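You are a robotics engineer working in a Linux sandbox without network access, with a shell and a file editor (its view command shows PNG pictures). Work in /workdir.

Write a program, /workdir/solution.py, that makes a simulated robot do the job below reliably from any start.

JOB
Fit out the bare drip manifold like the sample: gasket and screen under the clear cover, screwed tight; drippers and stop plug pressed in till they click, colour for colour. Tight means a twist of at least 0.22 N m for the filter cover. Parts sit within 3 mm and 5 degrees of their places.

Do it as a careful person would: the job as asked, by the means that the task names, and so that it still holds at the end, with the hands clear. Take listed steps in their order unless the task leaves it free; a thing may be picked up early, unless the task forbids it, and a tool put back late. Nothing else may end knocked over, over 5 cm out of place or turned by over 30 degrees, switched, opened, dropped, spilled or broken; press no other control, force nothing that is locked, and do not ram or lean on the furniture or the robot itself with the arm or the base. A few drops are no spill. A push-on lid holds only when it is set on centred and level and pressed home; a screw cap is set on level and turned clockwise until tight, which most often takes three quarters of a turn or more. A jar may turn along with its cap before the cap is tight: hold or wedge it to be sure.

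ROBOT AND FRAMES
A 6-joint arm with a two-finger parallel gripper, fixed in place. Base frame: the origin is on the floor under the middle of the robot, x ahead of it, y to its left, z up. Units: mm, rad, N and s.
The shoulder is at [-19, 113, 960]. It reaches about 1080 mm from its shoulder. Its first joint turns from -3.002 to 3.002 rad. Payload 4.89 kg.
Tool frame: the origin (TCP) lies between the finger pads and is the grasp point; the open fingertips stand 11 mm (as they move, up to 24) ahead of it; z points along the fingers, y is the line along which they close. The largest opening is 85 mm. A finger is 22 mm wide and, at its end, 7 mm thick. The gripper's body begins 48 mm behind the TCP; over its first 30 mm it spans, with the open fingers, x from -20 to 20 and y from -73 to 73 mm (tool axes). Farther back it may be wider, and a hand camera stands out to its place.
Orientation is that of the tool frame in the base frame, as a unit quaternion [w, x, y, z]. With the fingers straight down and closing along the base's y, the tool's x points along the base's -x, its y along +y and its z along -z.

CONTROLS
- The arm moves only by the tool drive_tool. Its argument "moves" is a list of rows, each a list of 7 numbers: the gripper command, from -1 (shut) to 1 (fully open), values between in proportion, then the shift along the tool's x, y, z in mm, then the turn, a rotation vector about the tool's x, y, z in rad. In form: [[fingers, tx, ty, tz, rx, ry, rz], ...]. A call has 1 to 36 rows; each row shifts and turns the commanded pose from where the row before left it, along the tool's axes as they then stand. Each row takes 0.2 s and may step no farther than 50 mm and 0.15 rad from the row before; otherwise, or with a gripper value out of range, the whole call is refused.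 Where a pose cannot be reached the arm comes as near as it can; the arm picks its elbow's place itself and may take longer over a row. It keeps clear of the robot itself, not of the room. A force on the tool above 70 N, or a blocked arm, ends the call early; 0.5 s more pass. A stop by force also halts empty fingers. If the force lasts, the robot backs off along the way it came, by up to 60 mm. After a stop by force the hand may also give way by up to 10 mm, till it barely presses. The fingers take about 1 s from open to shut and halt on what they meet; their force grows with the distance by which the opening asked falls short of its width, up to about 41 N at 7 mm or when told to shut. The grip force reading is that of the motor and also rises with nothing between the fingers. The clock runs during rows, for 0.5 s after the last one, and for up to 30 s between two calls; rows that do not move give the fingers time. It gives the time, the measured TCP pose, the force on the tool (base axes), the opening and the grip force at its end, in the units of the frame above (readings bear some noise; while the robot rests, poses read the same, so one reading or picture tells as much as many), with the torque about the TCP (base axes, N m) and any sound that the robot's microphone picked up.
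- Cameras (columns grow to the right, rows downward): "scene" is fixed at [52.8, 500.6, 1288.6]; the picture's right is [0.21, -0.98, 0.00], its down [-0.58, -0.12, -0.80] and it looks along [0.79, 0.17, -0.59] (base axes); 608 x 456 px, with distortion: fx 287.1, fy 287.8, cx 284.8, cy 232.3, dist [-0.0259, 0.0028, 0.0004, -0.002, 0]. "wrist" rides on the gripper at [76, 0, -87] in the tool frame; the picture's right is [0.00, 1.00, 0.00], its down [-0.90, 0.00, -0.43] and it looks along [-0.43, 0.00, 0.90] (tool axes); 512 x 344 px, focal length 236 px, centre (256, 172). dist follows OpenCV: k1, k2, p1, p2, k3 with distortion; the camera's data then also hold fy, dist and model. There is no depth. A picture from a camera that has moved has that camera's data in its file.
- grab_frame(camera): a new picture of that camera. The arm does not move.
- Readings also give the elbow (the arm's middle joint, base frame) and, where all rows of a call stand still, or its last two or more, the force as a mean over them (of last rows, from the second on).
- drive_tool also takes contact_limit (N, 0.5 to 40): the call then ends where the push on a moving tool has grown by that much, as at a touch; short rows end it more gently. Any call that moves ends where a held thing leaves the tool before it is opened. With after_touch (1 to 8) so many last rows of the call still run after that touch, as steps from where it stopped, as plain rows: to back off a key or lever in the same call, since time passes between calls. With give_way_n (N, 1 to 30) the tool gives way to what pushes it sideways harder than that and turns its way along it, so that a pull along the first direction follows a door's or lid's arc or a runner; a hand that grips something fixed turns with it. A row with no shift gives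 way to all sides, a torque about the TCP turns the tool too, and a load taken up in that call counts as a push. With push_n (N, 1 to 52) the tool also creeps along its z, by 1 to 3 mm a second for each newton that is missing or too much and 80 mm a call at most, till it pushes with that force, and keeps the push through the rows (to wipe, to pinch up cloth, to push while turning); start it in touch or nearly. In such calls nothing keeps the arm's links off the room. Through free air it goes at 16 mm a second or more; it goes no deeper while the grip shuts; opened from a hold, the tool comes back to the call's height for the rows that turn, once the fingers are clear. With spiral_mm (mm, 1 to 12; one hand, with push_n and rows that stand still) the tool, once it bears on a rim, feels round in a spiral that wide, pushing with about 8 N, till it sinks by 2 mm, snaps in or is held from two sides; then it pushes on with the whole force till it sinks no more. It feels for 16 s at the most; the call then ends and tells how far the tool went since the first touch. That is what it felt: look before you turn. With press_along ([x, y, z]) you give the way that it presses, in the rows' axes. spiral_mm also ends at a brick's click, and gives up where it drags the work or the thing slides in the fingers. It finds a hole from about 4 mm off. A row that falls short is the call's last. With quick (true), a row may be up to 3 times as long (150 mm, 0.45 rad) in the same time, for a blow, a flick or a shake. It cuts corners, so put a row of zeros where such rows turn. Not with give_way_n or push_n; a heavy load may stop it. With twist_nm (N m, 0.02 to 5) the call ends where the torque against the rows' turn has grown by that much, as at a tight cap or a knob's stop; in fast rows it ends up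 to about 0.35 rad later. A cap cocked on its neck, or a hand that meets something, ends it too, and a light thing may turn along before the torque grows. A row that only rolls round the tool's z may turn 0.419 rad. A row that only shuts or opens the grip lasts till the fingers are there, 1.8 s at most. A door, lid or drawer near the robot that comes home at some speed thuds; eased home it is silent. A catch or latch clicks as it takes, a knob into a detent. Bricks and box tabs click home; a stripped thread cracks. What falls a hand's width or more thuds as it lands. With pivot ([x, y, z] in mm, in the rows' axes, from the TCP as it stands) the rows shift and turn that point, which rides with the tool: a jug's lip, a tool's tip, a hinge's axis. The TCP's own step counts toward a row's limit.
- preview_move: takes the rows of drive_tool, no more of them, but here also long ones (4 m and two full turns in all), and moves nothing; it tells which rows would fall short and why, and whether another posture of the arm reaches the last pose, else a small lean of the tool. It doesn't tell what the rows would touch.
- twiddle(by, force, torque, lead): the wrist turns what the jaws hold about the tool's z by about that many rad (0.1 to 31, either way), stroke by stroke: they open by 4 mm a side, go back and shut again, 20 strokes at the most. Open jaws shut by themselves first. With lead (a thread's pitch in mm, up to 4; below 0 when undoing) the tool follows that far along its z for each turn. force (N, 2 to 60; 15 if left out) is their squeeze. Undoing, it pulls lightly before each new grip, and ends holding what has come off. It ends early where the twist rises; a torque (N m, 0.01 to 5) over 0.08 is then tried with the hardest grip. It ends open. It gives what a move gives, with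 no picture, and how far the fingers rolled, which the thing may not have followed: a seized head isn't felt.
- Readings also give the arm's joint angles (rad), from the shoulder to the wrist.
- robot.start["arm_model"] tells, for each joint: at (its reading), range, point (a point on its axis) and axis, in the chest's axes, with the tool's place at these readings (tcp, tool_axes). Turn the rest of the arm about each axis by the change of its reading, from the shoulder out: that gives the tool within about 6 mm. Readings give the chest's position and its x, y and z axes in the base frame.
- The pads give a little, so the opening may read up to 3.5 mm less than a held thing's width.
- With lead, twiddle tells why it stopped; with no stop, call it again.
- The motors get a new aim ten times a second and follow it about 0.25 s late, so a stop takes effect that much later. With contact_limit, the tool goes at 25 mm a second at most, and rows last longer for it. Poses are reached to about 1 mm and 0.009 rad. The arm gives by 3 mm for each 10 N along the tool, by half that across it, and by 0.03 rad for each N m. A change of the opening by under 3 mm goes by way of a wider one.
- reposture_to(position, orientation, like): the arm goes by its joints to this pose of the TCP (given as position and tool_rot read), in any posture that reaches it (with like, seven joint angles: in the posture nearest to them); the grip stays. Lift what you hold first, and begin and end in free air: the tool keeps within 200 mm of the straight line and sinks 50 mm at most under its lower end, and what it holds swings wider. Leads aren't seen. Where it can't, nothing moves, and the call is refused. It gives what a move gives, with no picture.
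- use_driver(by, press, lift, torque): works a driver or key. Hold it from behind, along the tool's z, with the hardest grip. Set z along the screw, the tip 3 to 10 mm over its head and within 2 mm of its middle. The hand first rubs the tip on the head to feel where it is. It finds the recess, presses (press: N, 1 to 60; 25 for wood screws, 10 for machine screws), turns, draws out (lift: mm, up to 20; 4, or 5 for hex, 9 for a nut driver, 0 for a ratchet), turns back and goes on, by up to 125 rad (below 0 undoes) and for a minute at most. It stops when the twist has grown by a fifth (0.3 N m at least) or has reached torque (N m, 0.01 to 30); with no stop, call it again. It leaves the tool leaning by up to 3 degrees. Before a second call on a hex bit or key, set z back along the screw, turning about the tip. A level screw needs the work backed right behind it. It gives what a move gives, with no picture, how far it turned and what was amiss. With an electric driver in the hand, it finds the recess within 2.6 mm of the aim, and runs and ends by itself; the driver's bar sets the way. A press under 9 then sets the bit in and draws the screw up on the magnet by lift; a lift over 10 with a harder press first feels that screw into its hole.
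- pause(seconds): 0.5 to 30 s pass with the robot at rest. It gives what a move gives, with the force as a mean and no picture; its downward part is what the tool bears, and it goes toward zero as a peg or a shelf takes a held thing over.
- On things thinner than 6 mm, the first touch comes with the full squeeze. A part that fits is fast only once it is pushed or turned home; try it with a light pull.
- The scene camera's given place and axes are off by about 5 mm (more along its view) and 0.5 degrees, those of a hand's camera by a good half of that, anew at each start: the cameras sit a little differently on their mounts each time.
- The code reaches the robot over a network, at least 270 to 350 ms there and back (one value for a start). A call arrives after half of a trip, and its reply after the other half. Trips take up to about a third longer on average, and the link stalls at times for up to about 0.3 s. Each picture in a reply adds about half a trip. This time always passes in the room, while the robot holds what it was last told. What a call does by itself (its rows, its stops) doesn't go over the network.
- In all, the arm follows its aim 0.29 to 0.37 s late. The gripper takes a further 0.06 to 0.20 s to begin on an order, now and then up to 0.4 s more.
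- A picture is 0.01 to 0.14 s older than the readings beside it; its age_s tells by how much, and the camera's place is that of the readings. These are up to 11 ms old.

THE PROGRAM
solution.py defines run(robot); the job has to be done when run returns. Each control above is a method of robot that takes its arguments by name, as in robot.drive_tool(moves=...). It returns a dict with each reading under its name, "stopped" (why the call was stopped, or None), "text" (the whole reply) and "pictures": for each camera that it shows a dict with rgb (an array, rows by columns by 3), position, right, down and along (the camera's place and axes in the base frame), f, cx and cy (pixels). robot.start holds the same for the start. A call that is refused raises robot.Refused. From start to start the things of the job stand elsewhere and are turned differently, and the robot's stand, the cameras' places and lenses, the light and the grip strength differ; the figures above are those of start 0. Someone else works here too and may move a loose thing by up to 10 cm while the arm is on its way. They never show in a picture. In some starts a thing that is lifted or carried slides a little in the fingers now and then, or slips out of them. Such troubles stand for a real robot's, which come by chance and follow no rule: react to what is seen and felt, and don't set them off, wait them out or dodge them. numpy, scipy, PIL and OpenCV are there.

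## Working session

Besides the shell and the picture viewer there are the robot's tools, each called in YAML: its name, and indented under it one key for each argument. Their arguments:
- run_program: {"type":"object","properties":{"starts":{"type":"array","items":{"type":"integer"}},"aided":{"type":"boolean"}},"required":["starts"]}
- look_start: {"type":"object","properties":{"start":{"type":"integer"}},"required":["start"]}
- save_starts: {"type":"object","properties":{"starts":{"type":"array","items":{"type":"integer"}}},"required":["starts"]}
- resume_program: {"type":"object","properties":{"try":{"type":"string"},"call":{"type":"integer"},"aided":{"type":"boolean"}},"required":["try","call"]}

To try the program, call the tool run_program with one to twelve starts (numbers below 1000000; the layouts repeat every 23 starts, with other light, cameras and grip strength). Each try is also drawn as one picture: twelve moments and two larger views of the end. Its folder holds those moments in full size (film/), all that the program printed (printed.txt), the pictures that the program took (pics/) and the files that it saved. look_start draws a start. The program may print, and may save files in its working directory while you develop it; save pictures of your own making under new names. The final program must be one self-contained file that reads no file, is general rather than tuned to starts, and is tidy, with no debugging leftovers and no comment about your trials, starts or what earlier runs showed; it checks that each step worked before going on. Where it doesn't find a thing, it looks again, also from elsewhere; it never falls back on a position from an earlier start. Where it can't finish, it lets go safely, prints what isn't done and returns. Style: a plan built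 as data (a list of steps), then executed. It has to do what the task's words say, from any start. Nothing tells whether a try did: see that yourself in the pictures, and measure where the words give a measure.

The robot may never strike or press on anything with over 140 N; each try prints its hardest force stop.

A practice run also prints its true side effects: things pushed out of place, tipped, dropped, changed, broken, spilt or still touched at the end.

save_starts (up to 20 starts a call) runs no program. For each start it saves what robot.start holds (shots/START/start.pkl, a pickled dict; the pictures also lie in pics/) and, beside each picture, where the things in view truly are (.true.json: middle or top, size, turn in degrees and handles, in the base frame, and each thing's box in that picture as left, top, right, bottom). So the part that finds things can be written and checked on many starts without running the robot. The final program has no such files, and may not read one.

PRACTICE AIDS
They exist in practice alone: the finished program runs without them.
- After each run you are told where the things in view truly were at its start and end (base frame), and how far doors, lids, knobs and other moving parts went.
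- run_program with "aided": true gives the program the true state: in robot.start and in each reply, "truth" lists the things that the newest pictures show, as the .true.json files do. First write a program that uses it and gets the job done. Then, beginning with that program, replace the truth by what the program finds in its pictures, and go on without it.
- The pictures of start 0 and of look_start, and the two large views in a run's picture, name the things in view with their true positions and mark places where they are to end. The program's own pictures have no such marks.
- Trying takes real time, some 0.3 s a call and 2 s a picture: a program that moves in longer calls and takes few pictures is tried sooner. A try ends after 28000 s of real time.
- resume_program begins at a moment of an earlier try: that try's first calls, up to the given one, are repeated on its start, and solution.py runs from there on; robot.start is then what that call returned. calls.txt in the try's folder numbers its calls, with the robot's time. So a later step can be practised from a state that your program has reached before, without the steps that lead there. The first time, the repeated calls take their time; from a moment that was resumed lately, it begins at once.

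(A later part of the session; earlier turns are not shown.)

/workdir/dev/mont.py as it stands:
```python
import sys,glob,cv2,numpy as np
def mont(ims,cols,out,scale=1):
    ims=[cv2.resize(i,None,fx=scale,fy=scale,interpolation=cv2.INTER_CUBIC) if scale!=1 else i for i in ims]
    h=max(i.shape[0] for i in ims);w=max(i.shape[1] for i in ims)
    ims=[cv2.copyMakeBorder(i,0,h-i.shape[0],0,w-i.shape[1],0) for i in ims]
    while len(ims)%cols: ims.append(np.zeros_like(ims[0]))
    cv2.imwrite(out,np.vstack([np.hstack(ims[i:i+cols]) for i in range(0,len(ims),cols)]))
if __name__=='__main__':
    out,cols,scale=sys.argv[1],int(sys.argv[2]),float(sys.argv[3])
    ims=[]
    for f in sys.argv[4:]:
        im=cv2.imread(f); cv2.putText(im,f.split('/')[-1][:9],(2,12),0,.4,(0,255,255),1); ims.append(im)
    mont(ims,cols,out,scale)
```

```bash
cd /workdir; cat dev/meas.py; python3 - <<'E'
import pickle,cv2,sys
sys.path.insert(0,'dev')
from mont import mont
L=pickle.load(open('runs/004_start17/log.pkl','rb'))
ims=[cv2.cvtColor(f['pictures']['wrist']['rgb'],cv2.COLOR_RGB2BGR) for n,f,l in L]
mont([ims[i] for i in (0,1,3,4,6,8,10,12,14,15,17,19)],3,'v/a.png',1)
print(L[0][1].keys(), L[0][1]['pictures']['wrist'].keys())
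print(L[0][1]['truth'])
E
```

```text
import sys; sys.path.insert(0,'/workdir/dev')
from base import *
from scipy.optimize import least_squares
L=pickle.load(open('/workdir/runs/004_start17/log.pkl','rb'))
P=[f['pictures']['wrist'] for n,f,l in L]
def cam(p,e=np.zeros(7)):
    R=np.array([p['right'],p['down'],p['along']]).T
    U,_,V=np.linalg.svd(R);R=U@V
    return p['position']+R@e[:3], R@Rot.from_rotvec(e[3:6]).as_matrix(), p['f']*(1+e[6])
def proj(p,X,e=np.zeros(7)):
    c,R,f=cam(p,e); q=(np.atleast_2d(X)-c)@R
    return q[:,:2]/q[:,2:]*f+[p['cx']-.5,p['cy']-.5]
def back(p,uv,z,e=np.zeros(7)):
    c,R,f=cam(p,e); uv=np.atleast_2d(uv)
    d=np.c_[(uv-[p['cx']-.5,p['cy']-.5])/f,np.ones(len(uv))]@R.T
    return c+d*((z-c[2])/d[:,2])[:,None]
def blobs(p):
    g=cv2.cvtColor(p['rgb'],cv2.COLOR_RGB2GRAY).astype(np.float32)
    bg=cv2.morphologyEx(g,cv2.MORPH_CLOSE,cv2.getStructuringElement(cv2.MORPH_ELLIPSE,(21,21)))
    bg=cv2.medianBlur(g.astype(np.uint8),31).astype(np.float32)
    m=((g<0.55*bg)&(bg>40)).astype(np.uint8)
    n,lab,st,c=cv2.connectedComponentsWithStats(m)
    return np.array([c[i] for i in range(1,n) if 8<st[i,4]<260 and st[i,4]>0.55*st[i,2]*st[i,3]])
if __name__=='__main__':
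    for n,f,l in L[:4]:
        p=f['pictures']['wrist'];R=quat_R(l['tool_rot']);c,Rc,_=cam(p)
        print(R.T@(c-l['position']),(R.T@Rc).round(4)[:,2])
    y=np.radians(-86);u=np.array([np.cos(y),np.sin(y),0]);c=np.array([386,-585,770.])
    q=back(P[6],blobs(P[6]),770)-c
    print(np.c_[q@u,q@np.cross([0,0,1],u)].round(1))
dict_keys(['stopped', 'text', 'taken', 'truth', 'pictures']) dict_keys(['position', 'right', 'down', 'along', 'f', 'cx', 'cy', 'age_s', 'rgb'])
[{'name': 'bare drip manifold', 'centre': [386.0, -585.0, 764.0], 'size': [248.0, 76.0, 49.0], 'yaw': -86.0, 'tilt': 0, 'foot_top_z': [740.0, 789.0]}, {'name': 'gasket', 'centre': [303.0, -379.0, 754.0], 'size': [51.0, 51.0, 4.0], 'yaw': -174.0, 'tilt': 0, 'foot_top_z': [752.0, 756.0]}, {'name': 'filter screen', 'centre': [389.0, -428.0, 769.0], 'size': [21.0, 21.0, 58.0], 'yaw': -121.0, 'tilt': 0, 'foot_top_z': [740.0, 798.0]}, {'name': 'filter cover', 'centre': [561.0, -346.0, 770.0], 'size': [49.0, 49.0, 60.0], 'yaw': -154.0, 'tilt': 0, 'foot_top_z': [740.0, 800.0]}, {'name': 'dripper', 'centre': [303.0, -580.0, 762.0], 'size': [16.0, 16.0, 36.0], 'yaw': 180.0, 'tilt': 0, 'foot_top_z': [744.0, 780.0]}, {'name': 'dripper', 'centre': [283.0, -763.0, 758.0], 'size': [16.0, 16.0, 36.0], 'yaw': 42.0, 'tilt': 0, 'foot_top_z': [740.0, 776.0]}, {'name': 'stop plug', 'centre': [328.0, -823.0, 752.0], 'size': [16.0, 16.0, 24.0], 'yaw': 16.0, 'tilt': 0, 'foot_top_z': [740.0, 764.0]}, {'name': 'dripper', 'centre': [303.0, -472.0, 762.0], 'size': [16.0, 16.0, 36.0], 'yaw': 180.0, 'tilt': 0, 'foot_top_z': [744.0, 780.0]}, {'name': 'dripper', 'centre': [261.0, -518.0, 758.0], 'size': [16.0, 16.0, 36.0], 'yaw': 88.0, 'tilt': 0, 'foot_top_z': [740.0, 776.0]}, {'name': 'dripper', 'centre': [303.0, -616.0, 762.0], 'size':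 [16.0, 16.0, 36.0], 'yaw': 180.0, 'tilt': 0, 'foot_top_z': [744.0, 780.0]}, {'name': 'dripper', 'centre': [303.0, -508.0, 762.0], 'size': [16.0, 16.0, 36.0], 'yaw': 180.0, 'tilt': 0, 'foot_top_z': [744.0, 780.0]}, {'name': 'sample drip manifold', 'centre': [495.0, -580.0, 789.0], 'size': [248.0, 76.0, 98.0], 'yaw': -90.0, 'tilt': 0, 'foot_top_z': [740.0, 838.0]}, {'name': 'dripper holder', 'centre': [303.0, -580.0, 747.0], 'size': [248.0, 36.0, 14.0], 'yaw': -90.0, 'tilt': 0, 'foot_top_z': [740.0, 754.0]}, {'name': 'gasket rest', 'centre': [303.0, -379.0, 746.0], 'size': [60.0, 60.0, 12.0], 'yaw': -84.0, 'tilt': 0, 'foot_top_z': [740.0, 752.0]}, {'name': 'mouldy soil block', 'centre': [570.0, -440.0, 761.0], 'size': [45.0, 45.0, 43.0], 'yaw': -160.0, 'tilt': 0, 'foot_top_z': [740.0, 783.0]}, {'name': 'vermiculite cup', 'centre': [700.0, -530.0, 783.0], 'size': [76.0, 74.0, 85.0], 'yaw': 180.0, 'tilt': 0, 'foot_top_z': [740.0, 825.0]}]
```

View /workdir/v/a.png

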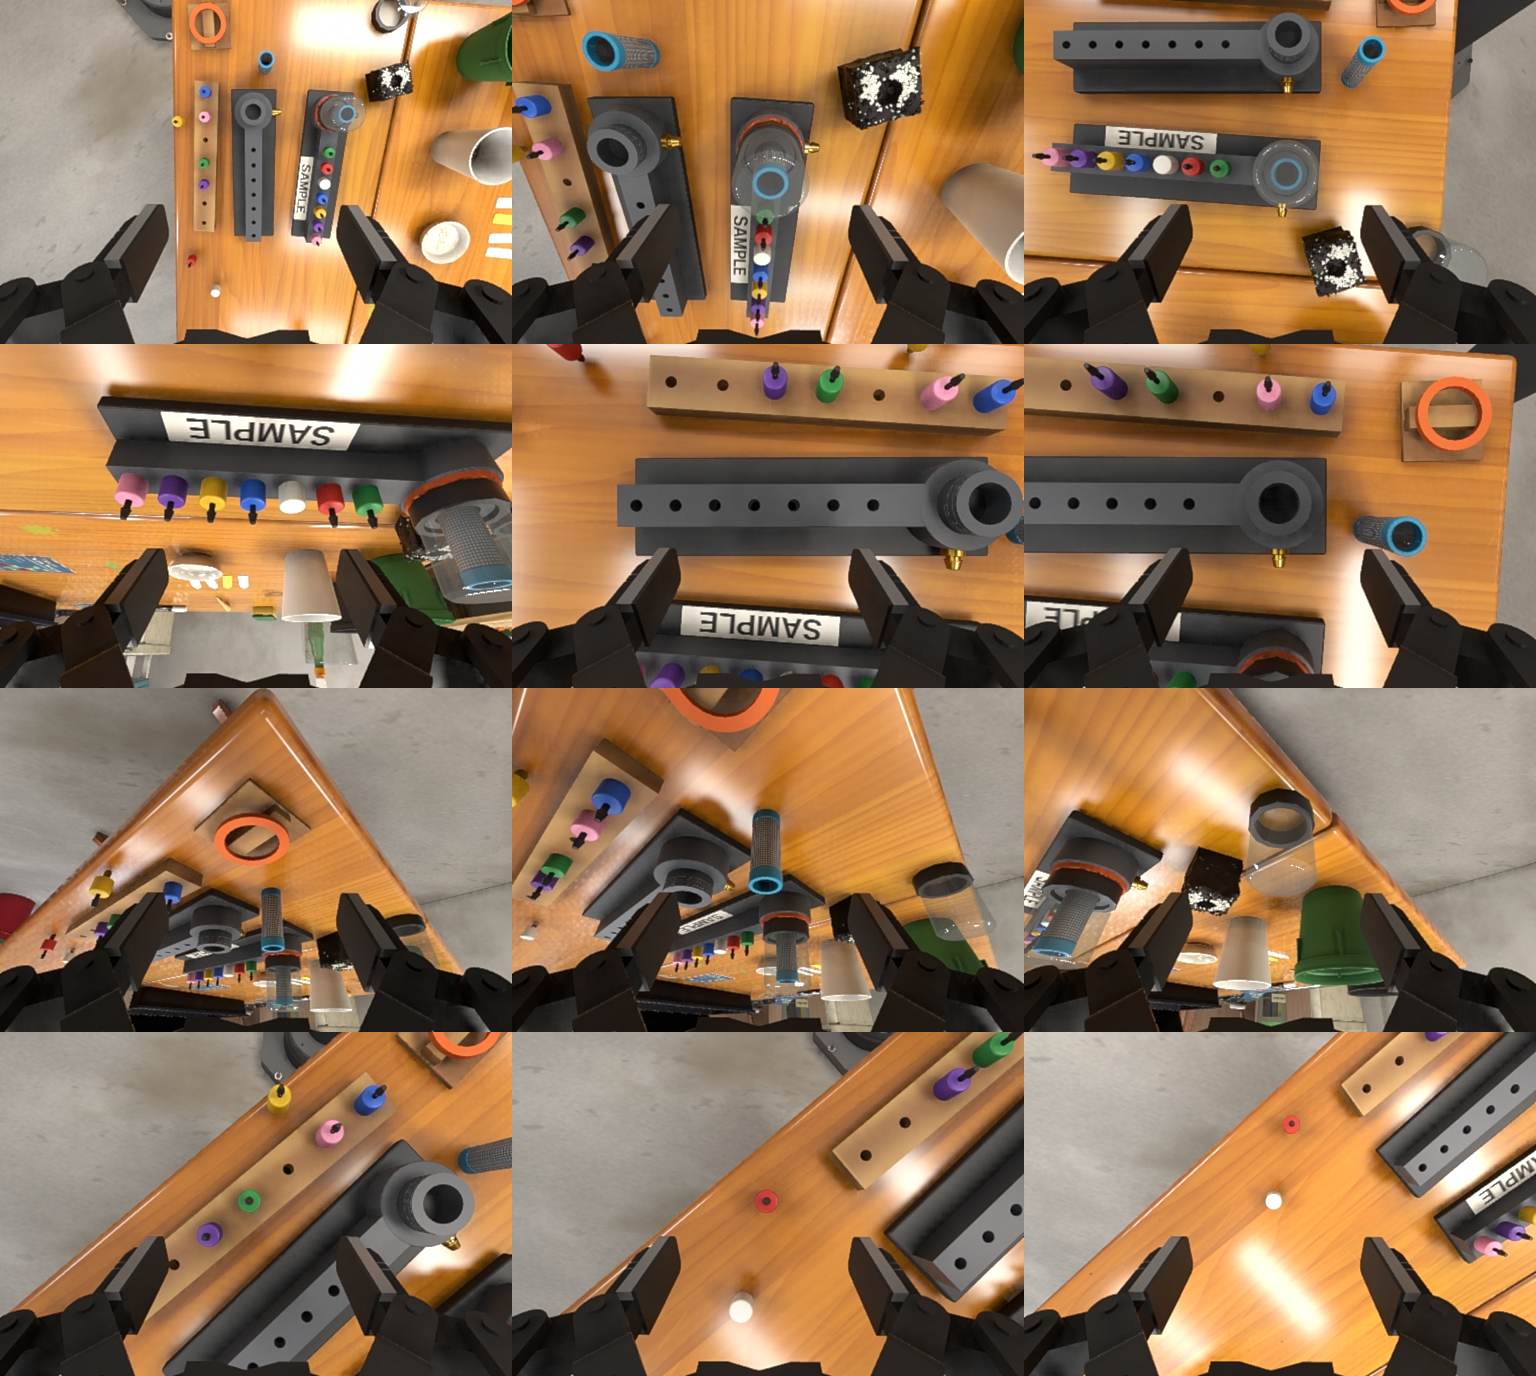

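```bash
cd /workdir; sed -n '/^def run/,$p' runs/008_start17/solution.py; cut -c1-200 runs/008_start17/printed.txt | head -70; echo ======; cut -c1-260 runs/012_start17/printed.txt | head -70
```

```text
def run(robot):
    a = Arm(robot); a.g = -1
    Z = np.array([0, 0, 1.])
    def truth(*names):
        a.shot('t')
        print('    T', [(t['name'], t['centre'], t['yaw'], t['tilt']) for t in a.log[-1][1]['truth'] if t['name'] in names])
    W = lambda w: w / 42.5 - 1
    for i in range(12):
        brief('down', a.drive([[a.g, 0, 0, 1., 0, 0, 0]]))
        if a.last['force'][2] > 42: break
    truth('dripper')
    for i in range(14):
        brief('up', a.drive([[a.g, 0, 0, -2, 0, 0, 0]]))
        if a.last['force'][2] < -10: break
    truth('dripper', 'bare drip manifold')
down | t: 256.3 | p: [393.3, -647.5, 798.0] | force: [0.6, 2.1, 30.3] | moment: [-0.06, 0.04, -0.03] | w: 15.5 | gf: 33.0
down | t: 257.5 | p: [393.3, -647.4, 798.1] | force: [0.7, -0.5, 32.0] | moment: [-0.06, 0.0, 0.0] | w: 15.5 | gf: 33.1
down | t: 258.8 | p: [393.3, -647.4, 798.0] | force: [1.1, 0.8, 34.0] | moment: [-0.06, 0.0, -0.02] | w: 15.5 | gf: 32.5
down | t: 259.9 | p: [393.3, -647.4, 798.0] | force: [1.4, 1.4, 38.2] | moment: [-0.08, 0.05, -0.01] | w: 15.5 | gf: 32.2
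down | t: 261.2 | p: [393.3, -647.4, 798.0] | force: [0.1, 1.3, 39.6] | moment: [-0.06, 0.09, -0.03] | w: 15.5 | gf: 32.4
down | t: 262.4 | p: [393.4, -647.4, 798.0] | force: [1.5, 1.4, 39.6] | moment: [-0.11, 0.1, -0.03] | w: 15.5 | gf: 33.2
down | t: 263.8 | p: [393.4, -647.4, 797.9] | force: [0.6, 2.6, 42.7] | moment: [-0.05, 0.12, -0.05] | w: 15.5 | gf: 32.9
    T [('dripper', [393.0, -649.0, 791.0], 178.0, 5), ('dripper', [304.0, -616.0, 762.0], 180.0, 0)]
up | t: 265.4 | p: [393.4, -647.4, 798.0] | force: [0.8, 1.0, 37.5] | moment: [-0.09, 0.11, 0.0] | w: 15.5 | gf: 33.5
up | t: 266.7 | p: [393.4, -647.4, 798.0] | force: [-0.8, 0.3, 34.0] | moment: [-0.12, 0.12, 0.03] | w: 15.5 | gf: 32.8
up | t: 267.9 | p: [393.4, -647.5, 798.0] | force: [0.4, 2.1, 32.5] | moment: [-0.04, 0.05, 0.0] | w: 15.5 | gf: 33.2
up | t: 269.1 | p: [393.3, -647.5, 798.0] | force: [1.4, -2.4, 28.1] | moment: [-0.12, 0.0, 0.01] | w: 15.5 | gf: 32.9
up | t: 270.2 | p: [393.3, -647.5, 798.0] | force: [0.9, 0.8, 24.0] | moment: [-0.11, -0.01, -0.01] | w: 15.5 | gf: 32.6
up | t: 271.4 | p: [393.4, -647.3, 798.0] | force: [0.5, -2.5, 22.3] | moment: [-0.11, 0.04, -0.03] | w: 15.5 | gf: 32.4
up | t: 272.6 | p: [393.6, -646.3, 798.0] | force: [-0.6, -2.6, 15.5] | moment: [-0.08, 0.03, 0.01] | w: 15.5 | gf: 32.5
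up | t: 273.8 | p: [393.9, -645.6, 798.0] | force: [-0.7, -1.3, 12.5] | moment: [-0.06, 0.02, 0.04] | w: 15.5 | gf: 32.4
up | t: 275.0 | p: [393.9, -645.1, 798.1] | force: [0.3, -0.7, 8.5] | moment: [0.0, 0.01, 0.02] | w: 15.5 | gf: 32.9
up | t: 276.2 | p: [394.0, -645.1, 798.2] | force: [0.4, 0.6, 6.5] | moment: [0.02, 0.01, 0.0] | w: 15.5 | gf: 32.2
up | t: 277.5 | p: [394.0, -645.8, 798.5] | force: [0.5, 0.1, 1.3] | moment: [-0.04, 0.0, 0.0] | w: 15.5 | gf: 32.9
up | t: 278.7 | p: [392.8, -645.4, 800.3] | force: [0.2, -0.1, -0.4] | moment: [0.01, -0.01, -0.02] | w: 15.5 | gf: 32.8
up | t: 279.9 | p: [392.9, -645.6, 802.6] | force: [-0.2, 0.3, 0.5] | moment: [0.01, -0.01, -0.03] | w: 15.5 | gf: 32.3
up | t: 281.1 | p: [393.0, -645.5, 803.7] | force: [-0.7, -0.6, 0.1] | moment: [-0.02, -0.02, 0.03] | w: 15.5 | gf: 32.4
    T [('bare drip manifold', [386.0, -584.0, 764.0], -86.0, 0), ('dripper', [393.0, -647.0, 797.0], 178.0, 6), ('dripper', [304.0, -616.0, 762.0], 180.0, 0)]
======
STOP stopped in row 4: the force on the tool changed by as much as was asked; the commanded pose now lies on the row's line, as far along as the tool got
in [376.4, -496.5, 808.0] [-0.1, 0.0, -0.2] [-0.02, 0.01, -0.01] 0.264 50.7  stopped in row 4: the force on the tool changed by as much a 
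STOP stopped in row 3: it sank and bears again, or is held from two sides; the commanded pose is now the measured one
spiral [373.6, -493.5, 794.8] [-1.3, 0.6, 1.1] [-0.01, 0.02, -0.02] 0.319 50.7  stopped in row 3: it sank and bears again, or is held from t 
    T [('bare drip ma', [385.0, -585.0, 764.0], -86.0, 0), ('gasket', [375.0, -494.0, 776.0], -177.0, 0)]
STOP stopped in row 3: the force on the tool changed by as much as was asked; the commanded pose now lies on the row's line, as far along as the tool got
in [377.1, -496.7, 844.9] [1.1, 0.6, 0.3] [0.02, -0.01, 0.02] 0.267 43.2  stopped in row 3: the force on the tool changed by as much a 
    T [('bare drip ma', [385.0, -585.0, 764.0], -86.0, 0), ('filter cover', [377.0, -496.0, 819.0], -159.0, 1)]
tw [374.9, -495.5, 843.1] [0.8, -0.9, 0.3] [-0.01, 0.01, 0.04] -0.307 64.6   12.008
    T [('bare drip ma', [385.0, -585.0, 764.0], -86.0, 0), ('filter cover', [375.0, -495.0, 811.0], -126.0, 0)]
tw [375.2, -495.8, 841.8] [-0.1, -0.4, -0.3] [0.0, 0.02, 0.0] -0.73 64.6  the twist at the wrist rose to the torque asked for 6.912
    T [('bare drip ma', [385.0, -585.0, 764.0], -86.0, 0), ('filter cover', [375.0, -495.0, 809.0], -163.0, 0)]
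t: 159.8
position: [375.2, -495.8, 841.8]
tool_rot: [0.005, 0.253, 0.967, 0.006]
force: [-0.1, -0.4, -0.3]
mean force: [-0.15, 0.24, 0.05]
moment: [0.0, 0.02, 0.0]
gripper_width: 64.6
grip_force: 0.0
joint angles: [-1.241, 0.436, 0.0, 1.864, 2.297, 1.555, -0.73]
elbow: [127.4, -166.7, 1345.7]
chest position: [0.0, 0.0, 960.0]
chest axes: [[1.0, 0.0, 0.0], [0.0, 1.0, 0.0], [0.0, 0.0, 1.0]]
fingers rolled: 6.912
strokes: 5
stopped: the twist at the wrist rose to the torque asked for
grip [375.5, -495.6, 841.9] [0.4, 0.2, 0.6] [-0.01, 0.01, 0.0] -0.927 43.9   
turn [375.5, -495.7, 841.9] [-0.4, 3.8, 0.4] [-0.03, 0.02, 0.04] -0.864 43.9   
turn [375.5, -495.7, 841.9] [-1.0, 0.1, 0.7] [-0.07, 0.06, 0.05] -0.791 43.9   
turn [375.4, -495.7, 841.9] [3.4, 0.5, -0.5] [-0.02, 0.08, 0.04] -0.723 43.9   
    T [('bare drip ma', [385.0, -585.0, 764.0], -86.0, 0), ('filter cover', [375.0, -495.0, 809.0], -174.0, 0)]
turn [375.4, -495.8, 841.8] [3.8, 0.0, 1.2] [0.01, 0.01, 0.0] -0.651 43.9   
turn [375.3, -495.8, 841.8] [2.8, -0.3, 0.1] [0.02, 0.01, 0.03] -0.583 43.9   
turn [375.3, -495.8, 841.8] [0.1, 0.5, 0.4] [-0.06, 0.05, -0.01] -0.511 43.9   
    T [('bare drip ma', [385.0, -585.0, 764.0], -86.0, 0), ('filter cover', [375.0, -495.0, 809.0], 173.0, 0)]
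turn [375.3, -495.9, 841.8] [-1.0, 0.5, 2.0] [0.2, -0.18, 0.01] -0.438 43.9   
turn [375.2, -495.9, 841.8] [-0.3, 1.0, 3.9] [-0.15, 0.16, 0.06] -0.372 43.9   
turn [375.2, -495.9, 841.8] [-0.7, -1.1, -0.7] [0.07, -0.23, -0.01] -0.298 43.9   
    T [('bare drip ma', [385.0, -585.0, 764.0], -86.0, 0), ('filter cover', [375.0, -495.0, 809.0], 161.0, 0)]
turn [375.2, -496.0, 841.7] [-3.5, 0.5, 0.7] [-0.01, -0.03, 0.09] -0.232 43.9   
turn [375.1, -496.0, 841.7] [-4.0, 0.3, -0.3] [0.01, -0.04, 0.08] -0.159 43.9   
turn [375.1, -496.0, 841.7] [-3.3, -0.4, -0.1] [0.01, -0.02, 0.06] -0.093 43.9   
    T [('bare drip ma', [385.0, -585.0, 764.0], -86.0, 0), ('filter cover', [375.0, -495.0, 808.0], 149.0, 0)]
turn [375.0, -496.1, 841.7] [-0.7, -0.5, -0.2] [-0.01, 0.0, 0.04] -0.024 43.9   
turn [375.0, -496.1, 841.7] [-0.2, -1.0, 0.7] [0.15, -0.29, 0.06] 0.051 43.9   
turn [374.9, -496.1, 841.7] [2.4, -0.5, -0.6] [0.0, 0.02, -0.01] 0.113 43.9   
    T [('bare drip ma', [385.0, -585.0, 764.0], -86.0, 0), ('filter cover', [375.0, -495.0, 808.0], 138.0, 0)]
turn [374.9, -496.1, 841.7] [0.7, -0.1, 0.8] [0.05, -0.06, 0.04] 0.187 43.9   
turn [374.8, -496.1, 841.6] [-0.7, 0.5, 1.2] [-0.13, 0.19, 0.0] 0.258 43.9   
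turn [374.7, -496.1, 841.6] [0.4, 0.8, 0.0] [-0.15, 0.29, 0.05] 0.326 43.9   
    T [('bare drip ma', [385.0, -585.0, 764.0], -86.0, 0), ('filter cover', [375.0, -495.0, 808.0], 125.0, 0)]
turn [374.7, -496.1, 841.6] [-1.1, 0.5, 0.2] [-0.09, 0.2, -0.02] 0.396 43.9   
turn [374.5, -496.1, 841.5] [0.2, -0.1, 1.1] [0.11, -0.22, 0.0] 0.468 43.9   
turn [374.5, -496.1, 841.4] [-3.8, -0.3, -0.5] [-0.04, -0.05, -0.01] 0.539 43.9   
    T [('bare drip ma', [385.0, -585.0, 764.0], -86.0, 0), ('filter cover', [375.0, -495.0, 808.0], 113.0, 0)]
turn [374.4, -496.1, 841.4] [-1.0, -0.4, 0.6] [-0.06, 0.0, 0.03] 0.604 43.9   
turn [374.4, -496.1, 841.4] [-3.3, -0.1, 0.5] [-0.06, -0.04, 0.04] 0.675 43.9   
turn [374.4, -496.1, 841.4] [-4.0, 0.5, -0.3] [-0.04, -0.04, 0.02] 0.747 43.9   
    T [('bare drip ma', [385.0, -585.0, 765.0], -86.0, 0), ('filter cover', [375.0, -495.0, 808.0], 101.0, 0)]
turn [374.5, -496.0, 841.3] [-2.9, 0.0, -0.8] [-0.02, -0.02, -0.06] 0.817 43.9   
turn [375.0, -495.9, 841.3] [-1.2, -0.5, -3.1] [-0.08, -0.04, -0.01] 0.883 43.9   
    T [('bare drip ma', [385.0, -585.0, 764.0], -86.0, 0), ('filter cover', [376.0, -495.0, 808.0], 93.0, 0)]
```

```bash
cd /workdir; grep -n -i -E "tw|cover" runs/007_start17/printed.txt | cut -c1-520 | head -30; echo =====; sed -n '/^def run/,$p' runs/009_start17/solution.py | head -60; cut -c1-220 runs/009_start17/printed.txt | head -60
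```

```text
4:STOP stopped in row 3: it sank and bears again, or is held from two sides; the commanded pose is now the measured one
5:spiral | t: 26.1 | p: [376.1, -496.4, 794.9] | force: [0.2, 0.4, 0.6] | mean force: [-0.42, 1.45, 6.16] | moment: [-0.03, 0.0, -0.01] | w: 50.9 | gf: 32.4 | the tool went since the first touch: [-2.2, -0.2, -12.9] | stopped in row 3: it sank and bears again, or is held from two sides; the commanded pose is now the measured one
12:STOP stopped in row 3: it sank and bears again, or is held from two sides; the commanded pose is now the measured one
13:spiral | t: 56.7 | p: [375.2, -494.8, 834.9] | force: [0.6, 0.5, 0.4] | mean force: [-1.07, 0.66, 6.78] | moment: [0.03, 0.01, 0.02] | w: 19.2 | gf: 32.3 | the tool went since the first touch: [-2.9, 2.5, -15.8] | stopped in row 3: it sank and bears again, or is held from two sides; the commanded pose is now the measured one
21:STOP stopped in row 3: it sank and bears again, or is held from two sides; the commanded pose is now the measured one
22:spiral | t: 85.3 | p: [376.4, -495.8, 837.6] | force: [0.9, -1.3, 0.8] | mean force: [-1.39, 2.08, 6.31] | moment: [0.0, 0.14, -0.04] | w: 44.2 | gf: 31.4 | the tool went since the first touch: [-0.2, 0.2, 0.0] | stopped in row 3: it sank and bears again, or is held from two sides; the commanded pose is now the measured one
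23:    T [('bare drip manifold', [386.0, -585.0, 764.0], -86.0, 0), ('filter cover', [376.0, -495.0, 814.0], -154.0, 0)]
24:tw | t: 117.7 | p: [376.4, -496.1, 836.2] | force: [-0.5, 0.2, 0.7] | mean force: [0.11, -0.05, -0.18] | moment: [0.0, 0.02, -0.02] | w: 64.7 | gf: 0.1 | fingers rolled: 6.004 | strokes: 4
25:    T [('bare drip manifold', [386.0, -585.0, 764.0], -86.0, 0), ('filter cover', [376.0, -495.0, 812.0], -138.0, 0)]
26:tw | t: 152.5 | p: [376.4, -495.6, 833.9] | force: [0.3, 0.7, 0.6] | mean force: [0.34, 0.1, -0.08] | moment: [0.01, 0.02, 0.02] | w: 65.8 | gf: 0.2 | fingers rolled: 6.004 | strokes: 4
27:    T [('bare drip manifold', [386.0, -585.0, 764.0], -86.0, 0), ('filter cover', [376.0, -495.0, 810.0], -124.0, 0)]
28:tw | t: 175.0 | p: [376.2, -495.0, 832.4] | force: [0.0, 0.2, 0.2] | mean force: [0.02, -0.01, 0.04] | moment: [0.02, 0.02, -0.02] | w: 64.4 | gf: 0.0 | fingers rolled: 6.004 | strokes: 3
29:    T [('bare drip manifold', [386.0, -585.0, 764.0], -86.0, 0), ('filter cover', [376.0, -495.0, 808.0], -110.0, 0)]
30:tw | t: 201.4 | p: [376.4, -495.0, 832.7] | force: [-0.1, -1.0, 0.1] | mean force: [0.07, 0.02, -0.04] | moment: [-0.01, 0.03, -0.02] | w: 64.4 | gf: 0.1 | fingers rolled: 0.646 | strokes: 2 | stopped: the twist at the wrist rose to the torque asked for
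31:    T [('bare drip manifold', [386.0, -585.0, 764.0], -86.0, 0), ('filter cover', [376.0, -495.0, 808.0], -161.0, 0)]
32:tw | t: 215.8 | p: [376.3, -495.6, 832.9] | force: [0.6, -0.3, 0.3] | mean force: [0.11, -0.05, 0.1] | moment: [0.03, 0.0, 0.03] | w: 64.4 | gf: 0.2 | fingers rolled: 0.0 | strokes: 2 | stopped: the twist at the wrist rose to the torque asked for
33:    T [('bare drip manifold', [386.0, -585.0, 764.0], -86.0, 0), ('filter cover', [376.0, -495.0, 808.0], -165.0, 0)]
62:STOP stopped in row 3: it sank and bears again, or is held from two sides; the commanded pose is now the measured one
63:spiral | t: 287.0 | p: [391.0, -697.1, 799.9] | force: [0.4, 0.2, 0.6] | mean force: [-0.27, 1.07, 8.14] | moment: [-0.01, -0.01, -0.05] | w: 15.8 | gf: 32.5 | the tool went since the first touch: [-2.2, -0.2, -9.6] | stopped in row 3: it sank and bears again, or is held from two sides; the commanded pose is now the measured one
=====
def run(robot):
    a = Arm(robot)
    y = np.radians(-86); u = np.array([np.cos(y), np.sin(y), 0])
    F = np.array([376.6, -496.2, 0]); Z = np.array([0, 0, 1.])
    R = down(y)
    def truth(*names):
        a.shot('t')
        print('    T', [(t['name'], t['centre'], t['yaw'], t['tilt']) for t in a.log[-1][1]['truth'] if t['name'] in names and t['centre'][0] > 340])
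    def to(p, R=R, tol=0.5):
        for i in range(8):
            a.go(p, R)
            if np.linalg.norm((a.p - p)[:2]) < tol: break
        print('   err', i, (a.p - p).round(2))
    W = lambda w: w / 42.5 - 1
    still = lambda n: [[a.g, 0, 0, 0, 0, 0, 0]] * n
    M = 'bare drip manifold'
    for D, k, mode in (([303.2, -580.3, 0], 0, 0), ([303.2, -616.3, 0], 2, 1), ([303.2, -508.3, 0], 4, 2)):
        D = np.array(D)
        a.grip(W(30)); a.go(D + 890 * Z, R); to(D + 781 * Z)
        brief('grip', a.grip(-1))
        P = F + (56 + 24 * k) * u
        a.go(a.p + 60 * Z); a.go(P + 840 * Z); to(P + 813 * Z)
        if mode == 0:
            brief('spiral', a.drive(still(3), push_n=12, spiral_mm=3))
            for i in range(20):
                brief('down', a.drive([[a.g, 0, 0, 1., 0, 0, 0]]))
                if a.last['force'][2] > 38: break
            truth('dripper')
            for i in range(14):
                brief('up', a.drive([[a.g, 0, 0, -2, 0, 0, 0]]))
                if a.last['force'][2] < -8: break
            a.drive([[a.g, 0, 0, 2, 0, 0, 0]])
        elif mode == 1:
            brief('spiral', a.drive(still(3), push_n=35, spiral_mm=3))
        else:
            brief('spiral', a.drive(still(3), push_n=12, spiral_mm=3))
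            a.grip(W(30)); a.go(a.p + 30 * Z); a.grip(-1); truth('dripper')
            to(P + 828 * Z)
            for i in range(20):
                brief('press', a.drive([[a.g, 0, 0, 1.5, 0, 0, 0]]))
                if a.last['force'][2] > 50: break
            a.go(a.p + 30 * Z)
        truth(M, 'dripper')
        a.grip(W(30)); a.go(a.p + 60 * Z); truth(M, 'dripper')
    a.save()
   err 6 [0.2 0.4 1.2]
grip | t: 16.0 | p: [303.4, -579.8, 781.5] | force: [-0.3, -0.4, 0.6] | mean force: [-0.09, 0.0, 0.09] | moment: [0.02, 0.03, 0.01] | w: 15.6 | gf: 32.9
   err 7 [ 0.09  0.66 -0.1 ]
STOP stopped in row 3: it sank and bears again, or is held from two sides; the commanded pose is now the measured one
spiral | t: 31.4 | p: [380.4, -551.4, 801.3] | force: [-0.2, 0.1, 1.6] | mean force: [-0.76, 1.54, 4.97] | moment: [0.02, 0.01, 0.0] | w: 15.6 | gf: 32.9 | the tool went since the first touch: [-0.3, 0.5, -0.8] | heard: 
down | t: 32.6 | p: [380.4, -551.4, 801.3] | force: [0.4, 0.2, 3.2] | moment: [0.0, 0.04, -0.01] | w: 15.6 | gf: 32.8
down | t: 33.9 | p: [380.4, -551.4, 801.3] | force: [-1.4, 1.4, 7.9] | moment: [0.04, -0.02, 0.0] | w: 15.6 | gf: 32.6
down | t: 35.1 | p: [380.4, -551.4, 801.3] | force: [-0.1, 0.9, 7.7] | moment: [0.01, 0.04, -0.01] | w: 15.6 | gf: 32.6
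down | t: 36.3 | p: [380.4, -551.4, 801.3] | force: [-1.5, 2.2, 9.2] | moment: [0.06, 0.02, 0.01] | w: 15.6 | gf: 32.5
down | t: 37.6 | p: [380.3, -551.4, 801.3] | force: [2.9, 1.4, 9.6] | moment: [0.04, -0.03, 0.03] | w: 15.6 | gf: 33.3
down | t: 38.9 | p: [380.3, -551.4, 801.3] | force: [1.7, 2.5, 11.7] | moment: [0.04, -0.07, 0.0] | w: 15.6 | gf: 32.9
down | t: 40.1 | p: [380.3, -551.4, 801.2] | force: [1.7, 3.9, 16.1] | moment: [0.12, -0.05, 0.01] | w: 15.6 | gf: 32.4
down | t: 41.3 | p: [380.3, -551.4, 801.2] | force: [1.0, 4.1, 18.1] | moment: [0.1, -0.01, 0.02] | w: 15.6 | gf: 33.0
down | t: 42.4 | p: [380.3, -551.4, 801.2] | force: [1.8, 5.2, 18.6] | moment: [0.12, -0.01, 0.0] | w: 15.6 | gf: 32.6
down | t: 43.7 | p: [380.3, -551.4, 801.2] | force: [1.0, 3.3, 19.8] | moment: [0.07, -0.03, -0.03] | w: 15.6 | gf: 32.7
down | t: 44.9 | p: [380.3, -551.5, 801.2] | force: [-2.9, 5.3, 23.0] | moment: [0.12, 0.01, -0.02] | w: 15.6 | gf: 32.9
down | t: 46.1 | p: [380.4, -551.4, 800.4] | force: [-2.7, 6.2, 25.9] | moment: [0.15, 0.04, 0.05] | w: 15.6 | gf: 33.4
down | t: 47.3 | p: [380.4, -551.6, 799.7] | force: [-1.8, 6.5, 26.0] | moment: [0.14, 0.05, 0.02] | w: 15.6 | gf: 32.7
down | t: 48.5 | p: [380.4, -551.8, 799.2] | force: [-2.0, 7.1, 26.9] | moment: [0.14, 0.08, 0.01] | w: 15.6 | gf: 33.2
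down | t: 49.7 | p: [380.1, -551.9, 798.1] | force: [-2.6, 4.6, 26.8] | moment: [0.12, 0.08, 0.01] | w: 15.6 | gf: 32.9
down | t: 50.9 | p: [380.1, -551.9, 798.0] | force: [-3.1, 5.3, 28.7] | moment: [0.12, -0.04, 0.04] | w: 15.6 | gf: 32.9
down | t: 52.1 | p: [380.0, -551.9, 798.0] | force: [0.6, 7.1, 31.3] | moment: [0.16, -0.02, 0.01] | w: 15.6 | gf: 32.4
down | t: 53.3 | p: [380.0, -551.9, 798.0] | force: [0.3, 6.4, 33.1] | moment: [0.18, 0.01, 0.0] | w: 15.6 | gf: 32.8
down | t: 54.5 | p: [380.0, -551.9, 798.0] | force: [-3.0, 6.4, 35.9] | moment: [0.24, -0.04, 0.02] | w: 15.6 | gf: 32.2
down | t: 55.7 | p: [380.0, -551.8, 798.0] | force: [-3.1, 4.5, 37.0] | moment: [0.24, 0.05, 0.05] | w: 15.6 | gf: 32.8 | heard: pop
    T [('dripper', [380.0, -551.0, 782.0], 178.0, 0)]
up | t: 57.3 | p: [380.1, -551.9, 798.0] | force: [-2.6, 5.7, 31.4] | moment: [0.17, -0.02, 0.03] | w: 15.6 | gf: 32.5
up | t: 58.5 | p: [380.1, -551.9, 798.0] | force: [-2.4, 5.0, 26.5] | moment: [0.12, -0.03, 0.0] | w: 15.6 | gf: 33.4
up | t: 59.7 | p: [380.1, -551.9, 798.0] | force: [-2.0, 3.7, 24.8] | moment: [0.12, -0.02, 0.03] | w: 15.6 | gf: 33.1
up | t: 60.9 | p: [380.1, -551.9, 798.0] | force: [-4.3, 2.1, 19.4] | moment: [0.08, -0.03, 0.04] | w: 15.6 | gf: 32.8
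up | t: 62.1 | p: [380.1, -552.0, 798.0] | force: [-1.6, 3.1, 16.4] | moment: [0.06, -0.04, 0.0] | w: 15.6 | gf: 32.7
up | t: 63.4 | p: [380.1, -551.9, 798.0] | force: [-0.7, 0.4, 11.4] | moment: [0.02, -0.05, 0.02] | w: 15.6 | gf: 32.9
up | t: 64.7 | p: [380.1, -552.0, 798.0] | force: [-0.8, 2.7, 9.1] | moment: [0.01, -0.02, 0.01] | w: 15.6 | gf: 33.0
up | t: 65.8 | p: [380.1, -551.6, 798.1] | force: [0.4, -2.0, 1.6] | moment: [-0.02, -0.03, -0.02] | w: 15.6 | gf: 32.7
up | t: 67.0 | p: [380.4, -551.4, 799.1] | force: [-0.6, 0.8, 1.1] | moment: [-0.01, -0.01, -0.02] | w: 15.6 | gf: 32.5
up | t: 68.2 | p: [380.4, -551.4, 800.9] | force: [-0.6, 0.4, 0.0] | moment: [-0.02, 0.02, -0.06] | w: 15.6 | gf: 32.9
up | t: 69.5 | p: [380.4, -551.7, 802.0] | force: [0.7, 0.0, 1.2] | moment: [0.0, -0.01, -0.03] | w: 15.6 | gf: 32.2
up | t: 70.7 | p: [380.3, -551.6, 804.2] | force: [0.3, -0.3, -0.1] | moment: [-0.01, -0.01, 0.01] | w: 15.6 | gf: 33.2
up | t: 71.8 | p: [380.4, -551.5, 806.0] | force: [0.2, -0.3, -0.8] | moment: [-0.01, 0.01, -0.02] | w: 15.6 | gf: 32.3
up | t: 73.1 | p: [381.4, -551.2, 808.2] | force: [0.6, 0.6, -0.5] | moment: [0.01, 0.03, 0.04] | w: 15.6 | gf: 32.6
    T [('bare drip manifold', [386.0, -585.0, 764.0], -86.0, 0), ('dripper', [381.0, -551.0, 791.0], 178.0, 0)]
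    T [('bare drip manifold', [386.0, -585.0, 764.0], -86.0, 0), ('dripper', [380.0, -552.0, 783.0], 173.0, 0)]
   err 2 [-0.1  0.4 -0.3]
grip | t: 86.9 | p: [303.1, -616.0, 780.9] | force: [-0.6, 0.3, 1.2] | mean force: [-0.43, -0.07, 0.24] | moment: [0.01, 0.02, 0.0] | w: 15.7 | gf: 32.7
   err 7 [-0.25  0.45  0.7 ]
STOP stopped in row 3: it sank and bears again, or is held from two sides; the commanded pose is now the measured one
spiral | t: 109.1 | p: [381.9, -598.8, 800.1] | force: [-0.7, 0.7, 2.0] | mean force: [0.6, 0.64, 8.08] | moment: [-0.01, 0.01, 0.01] | w: 15.7 | gf: 33.4 | the tool went since the first touch: [-1.9, 0.8, -0.3] | stoppe
    T [('bare drip manifold', [385.0, -585.0, 764.0], -86.0, 0), ('dripper', [380.0, -552.0, 783.0], 173.0, 0), ('dripper', [383.0, -599.0, 782.0], 179.0, 1)]
    T [('bare drip manifold', [385.0, -585.0, 764.0], -86.0, 0), ('dripper', [380.0, -552.0, 783.0], 173.0, 0), ('dripper', [383.0, -599.0, 782.0], 179.0, 0)]
   err 4 [ 0.3 -0.2 -0.1]
grip | t: 124.3 | p: [303.6, -508.5, 780.9] | force: [0.9, 0.1, 0.6] | mean force: [-0.03, 0.07, -0.05] | moment: [0.06, -0.01, -0.07] | w: 15.6 | gf: 33.0
   err 4 [ 0.3  -0.37  0.1 ]
STOP stopped in row 3: it sank and bears again, or is held from two sides; the commanded pose is now the measured one
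spiral | t: 142.6 | p: [383.8, -648.0, 800.5] | force: [-0.6, -0.1, 2.9] | mean force: [-0.8, 0.84, 7.16] | moment: [0.01, -0.04, 0.01] | w: 15.6 | gf: 32.4 | the tool went since the first touch: [-3.4, 0.3, 0.2] | stopp
    T [('dripper', [380.0, -552.0, 783.0], 172.0, 0), ('dripper', [382.0, -599.0, 782.0], 179.0, 0), ('dripper', [385.0, -647.0, 782.0], 180.0, 0)]
   err 1 [-0.    0.33  0.  ]
press | t: 151.3 | p: [387.3, -647.5, 825.9] | force: [0.8, -1.1, -0.2] | moment: [0.02, 0.0, 0.04] | w: 0.3 | gf: 23.1
press | t: 152.5 | p: [387.3, -647.5, 823.9] | force: [0.1, -0.2, 0.2] | moment: [0.03, -0.02, -0.01] | w: 0.3 | gf: 23.6
press | t: 153.7 | p: [388.2, -647.6, 823.6] | force: [-0.2, 0.5, 1.0] | moment: [0.02, 0.05, 0.01] | w: 0.3 | gf: 23.4
press | t: 155.0 | p: [388.1, -647.8, 823.4] | force: [0.6, 1.1, 4.2] | moment: [0.02, 0.05, -0.01] | w: 0.3 | gf: 23.3
```

```bash
cd /workdir; python3 - <<'E'
import pickle,cv2,sys,numpy as np
sys.path.insert(0,'dev')
from mont import mont
s=pickle.load(open('shots/0/start.pkl','rb'))
print({k:(v if k!='pictures' else None) for k,v in s.items() if k!='text'})
print({k:v for k,v in s['pictures']['scene'].items() if k!='rgb'})
print({k:v for k,v in s['pictures']['wrist'].items() if k!='rgb'})
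L=pickle.load(open('runs/004_start17/log.pkl','rb'))
print({k:v for k,v in L[3][1]['pictures']['wrist'].items() if k!='rgb'})
ims=[cv2.cvtColor(pickle.load(open(f'shots/{i}/start.pkl','rb'))['pictures']['scene']['rgb'],cv2.COLOR_RGB2BGR) for i in range(23)]
for i,m in enumerate(ims): cv2.putText(m,str(i),(5,40),0,1.3,(0,255,0),3)
mont(ims,5,'v/a.png',0.6)
E
```

```text
{'stopped': None, 't': 0.0, 'position': [338.2, 358.3, 1042.5], 'tool_rot': [0.0, 0.001, 1.0, 0.0], 'force': [-0.3, 0.0, 0.8], 'moment': [-0.01, 0.02, 0.01], 'gripper_width': 85.2, 'grip_force': 0.0, 'joint angles': [0.611, -0.108, 0.0, 1.932, 1.822, 1.571, 0.613], 'elbow': [16.4, -21.5, 1382.2], 'chest position': [-0.0, 0.1, 960.1], 'chest axes': [[1.0, 0.0, 0.0], [0.0, 1.0, 0.0], [0.0, 0.0, 1.0]], 'pictures': None, 'arm_model': {'at': [0.61104, -0.10838, 0.0, 1.93173, 1.82282, 1.57097, 0.61209], 'range': [[-2.96706, 2.96706], [-1.65806, 1.95477], [0.0, 0.0], [0.03491, 2.86234], [-1.15192, 4.76475], [-2.96706, 2.96706], [-3.05433, 3.05433]], 'point': [[60.0, 0.0, 0.0], [-19.2, 113.0, 0.0], [-19.2, 113.0, 0.0], [18.3, -20.6, 422.5], [329.2, 197.1, 324.6], [256.4, 301.1, 324.6], [338.2, 358.5, 224.5]], 'axis': [[0.0, 0.0, 1.0], [-0.5737, 0.8191, 0.0], [0.0, 0.0, 0.0], [-0.5737, 0.8191, 0.0], [0.5737, -0.8191, 0.0], [-0.8191, -0.5737, 0.0005], [-0.0003, -0.0004, -1.0]], 'slides': [False, False, False, False, False, False, False], 'tcp': [338.2, 358.4, 82.5], 'tool_axes': [[-1.0, 0.0011, 0.0003], [0.0011, 1.0, -0.0004], [-0.0003, -0.0004, -1.0]]}}
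{'position': array([  52.8,  500.6, 1288.6]), 'right': array([ 0.2084, -0.978 ,  0.    ]), 'down': array([-0.5806, -0.1237, -0.8047]), 'along': array([ 0.7871,  0.1677, -0.5936]), 'f': 287.1, 'cx': 284.8, 'cy': 232.3, 'fy': 287.8, 'dist': array([-0.0259,  0.0028,  0.0004, -0.002 ,  0.    ]), 'model': 'radial', 'age_s': 0.059}
{'position': array([ 261.5,  357.6, 1129.3]), 'right': array([-0.e+00,  1.e+00,  2.e-04]), 'down': array([ 0.9023, -0.    ,  0.4311]), 'along': array([ 4.311e-01,  2.000e-04, -9.023e-01]), 'f': 236.4, 'cx': 256.0, 'cy': 172.0, 'age_s': 0.021}
{'position': array([ 486.5, -497.4,  989.2]), 'right': array([-0.0687,  0.9977, -0.0012]), 'down': array([0.9977, 0.0687, 0.0035]), 'along': array([ 3.6e-03, -9.0e-04, -1.0e+00]), 'f': 236.4, 'cx': 256.0, 'cy': 172.0, 'age_s': 0.046}
```

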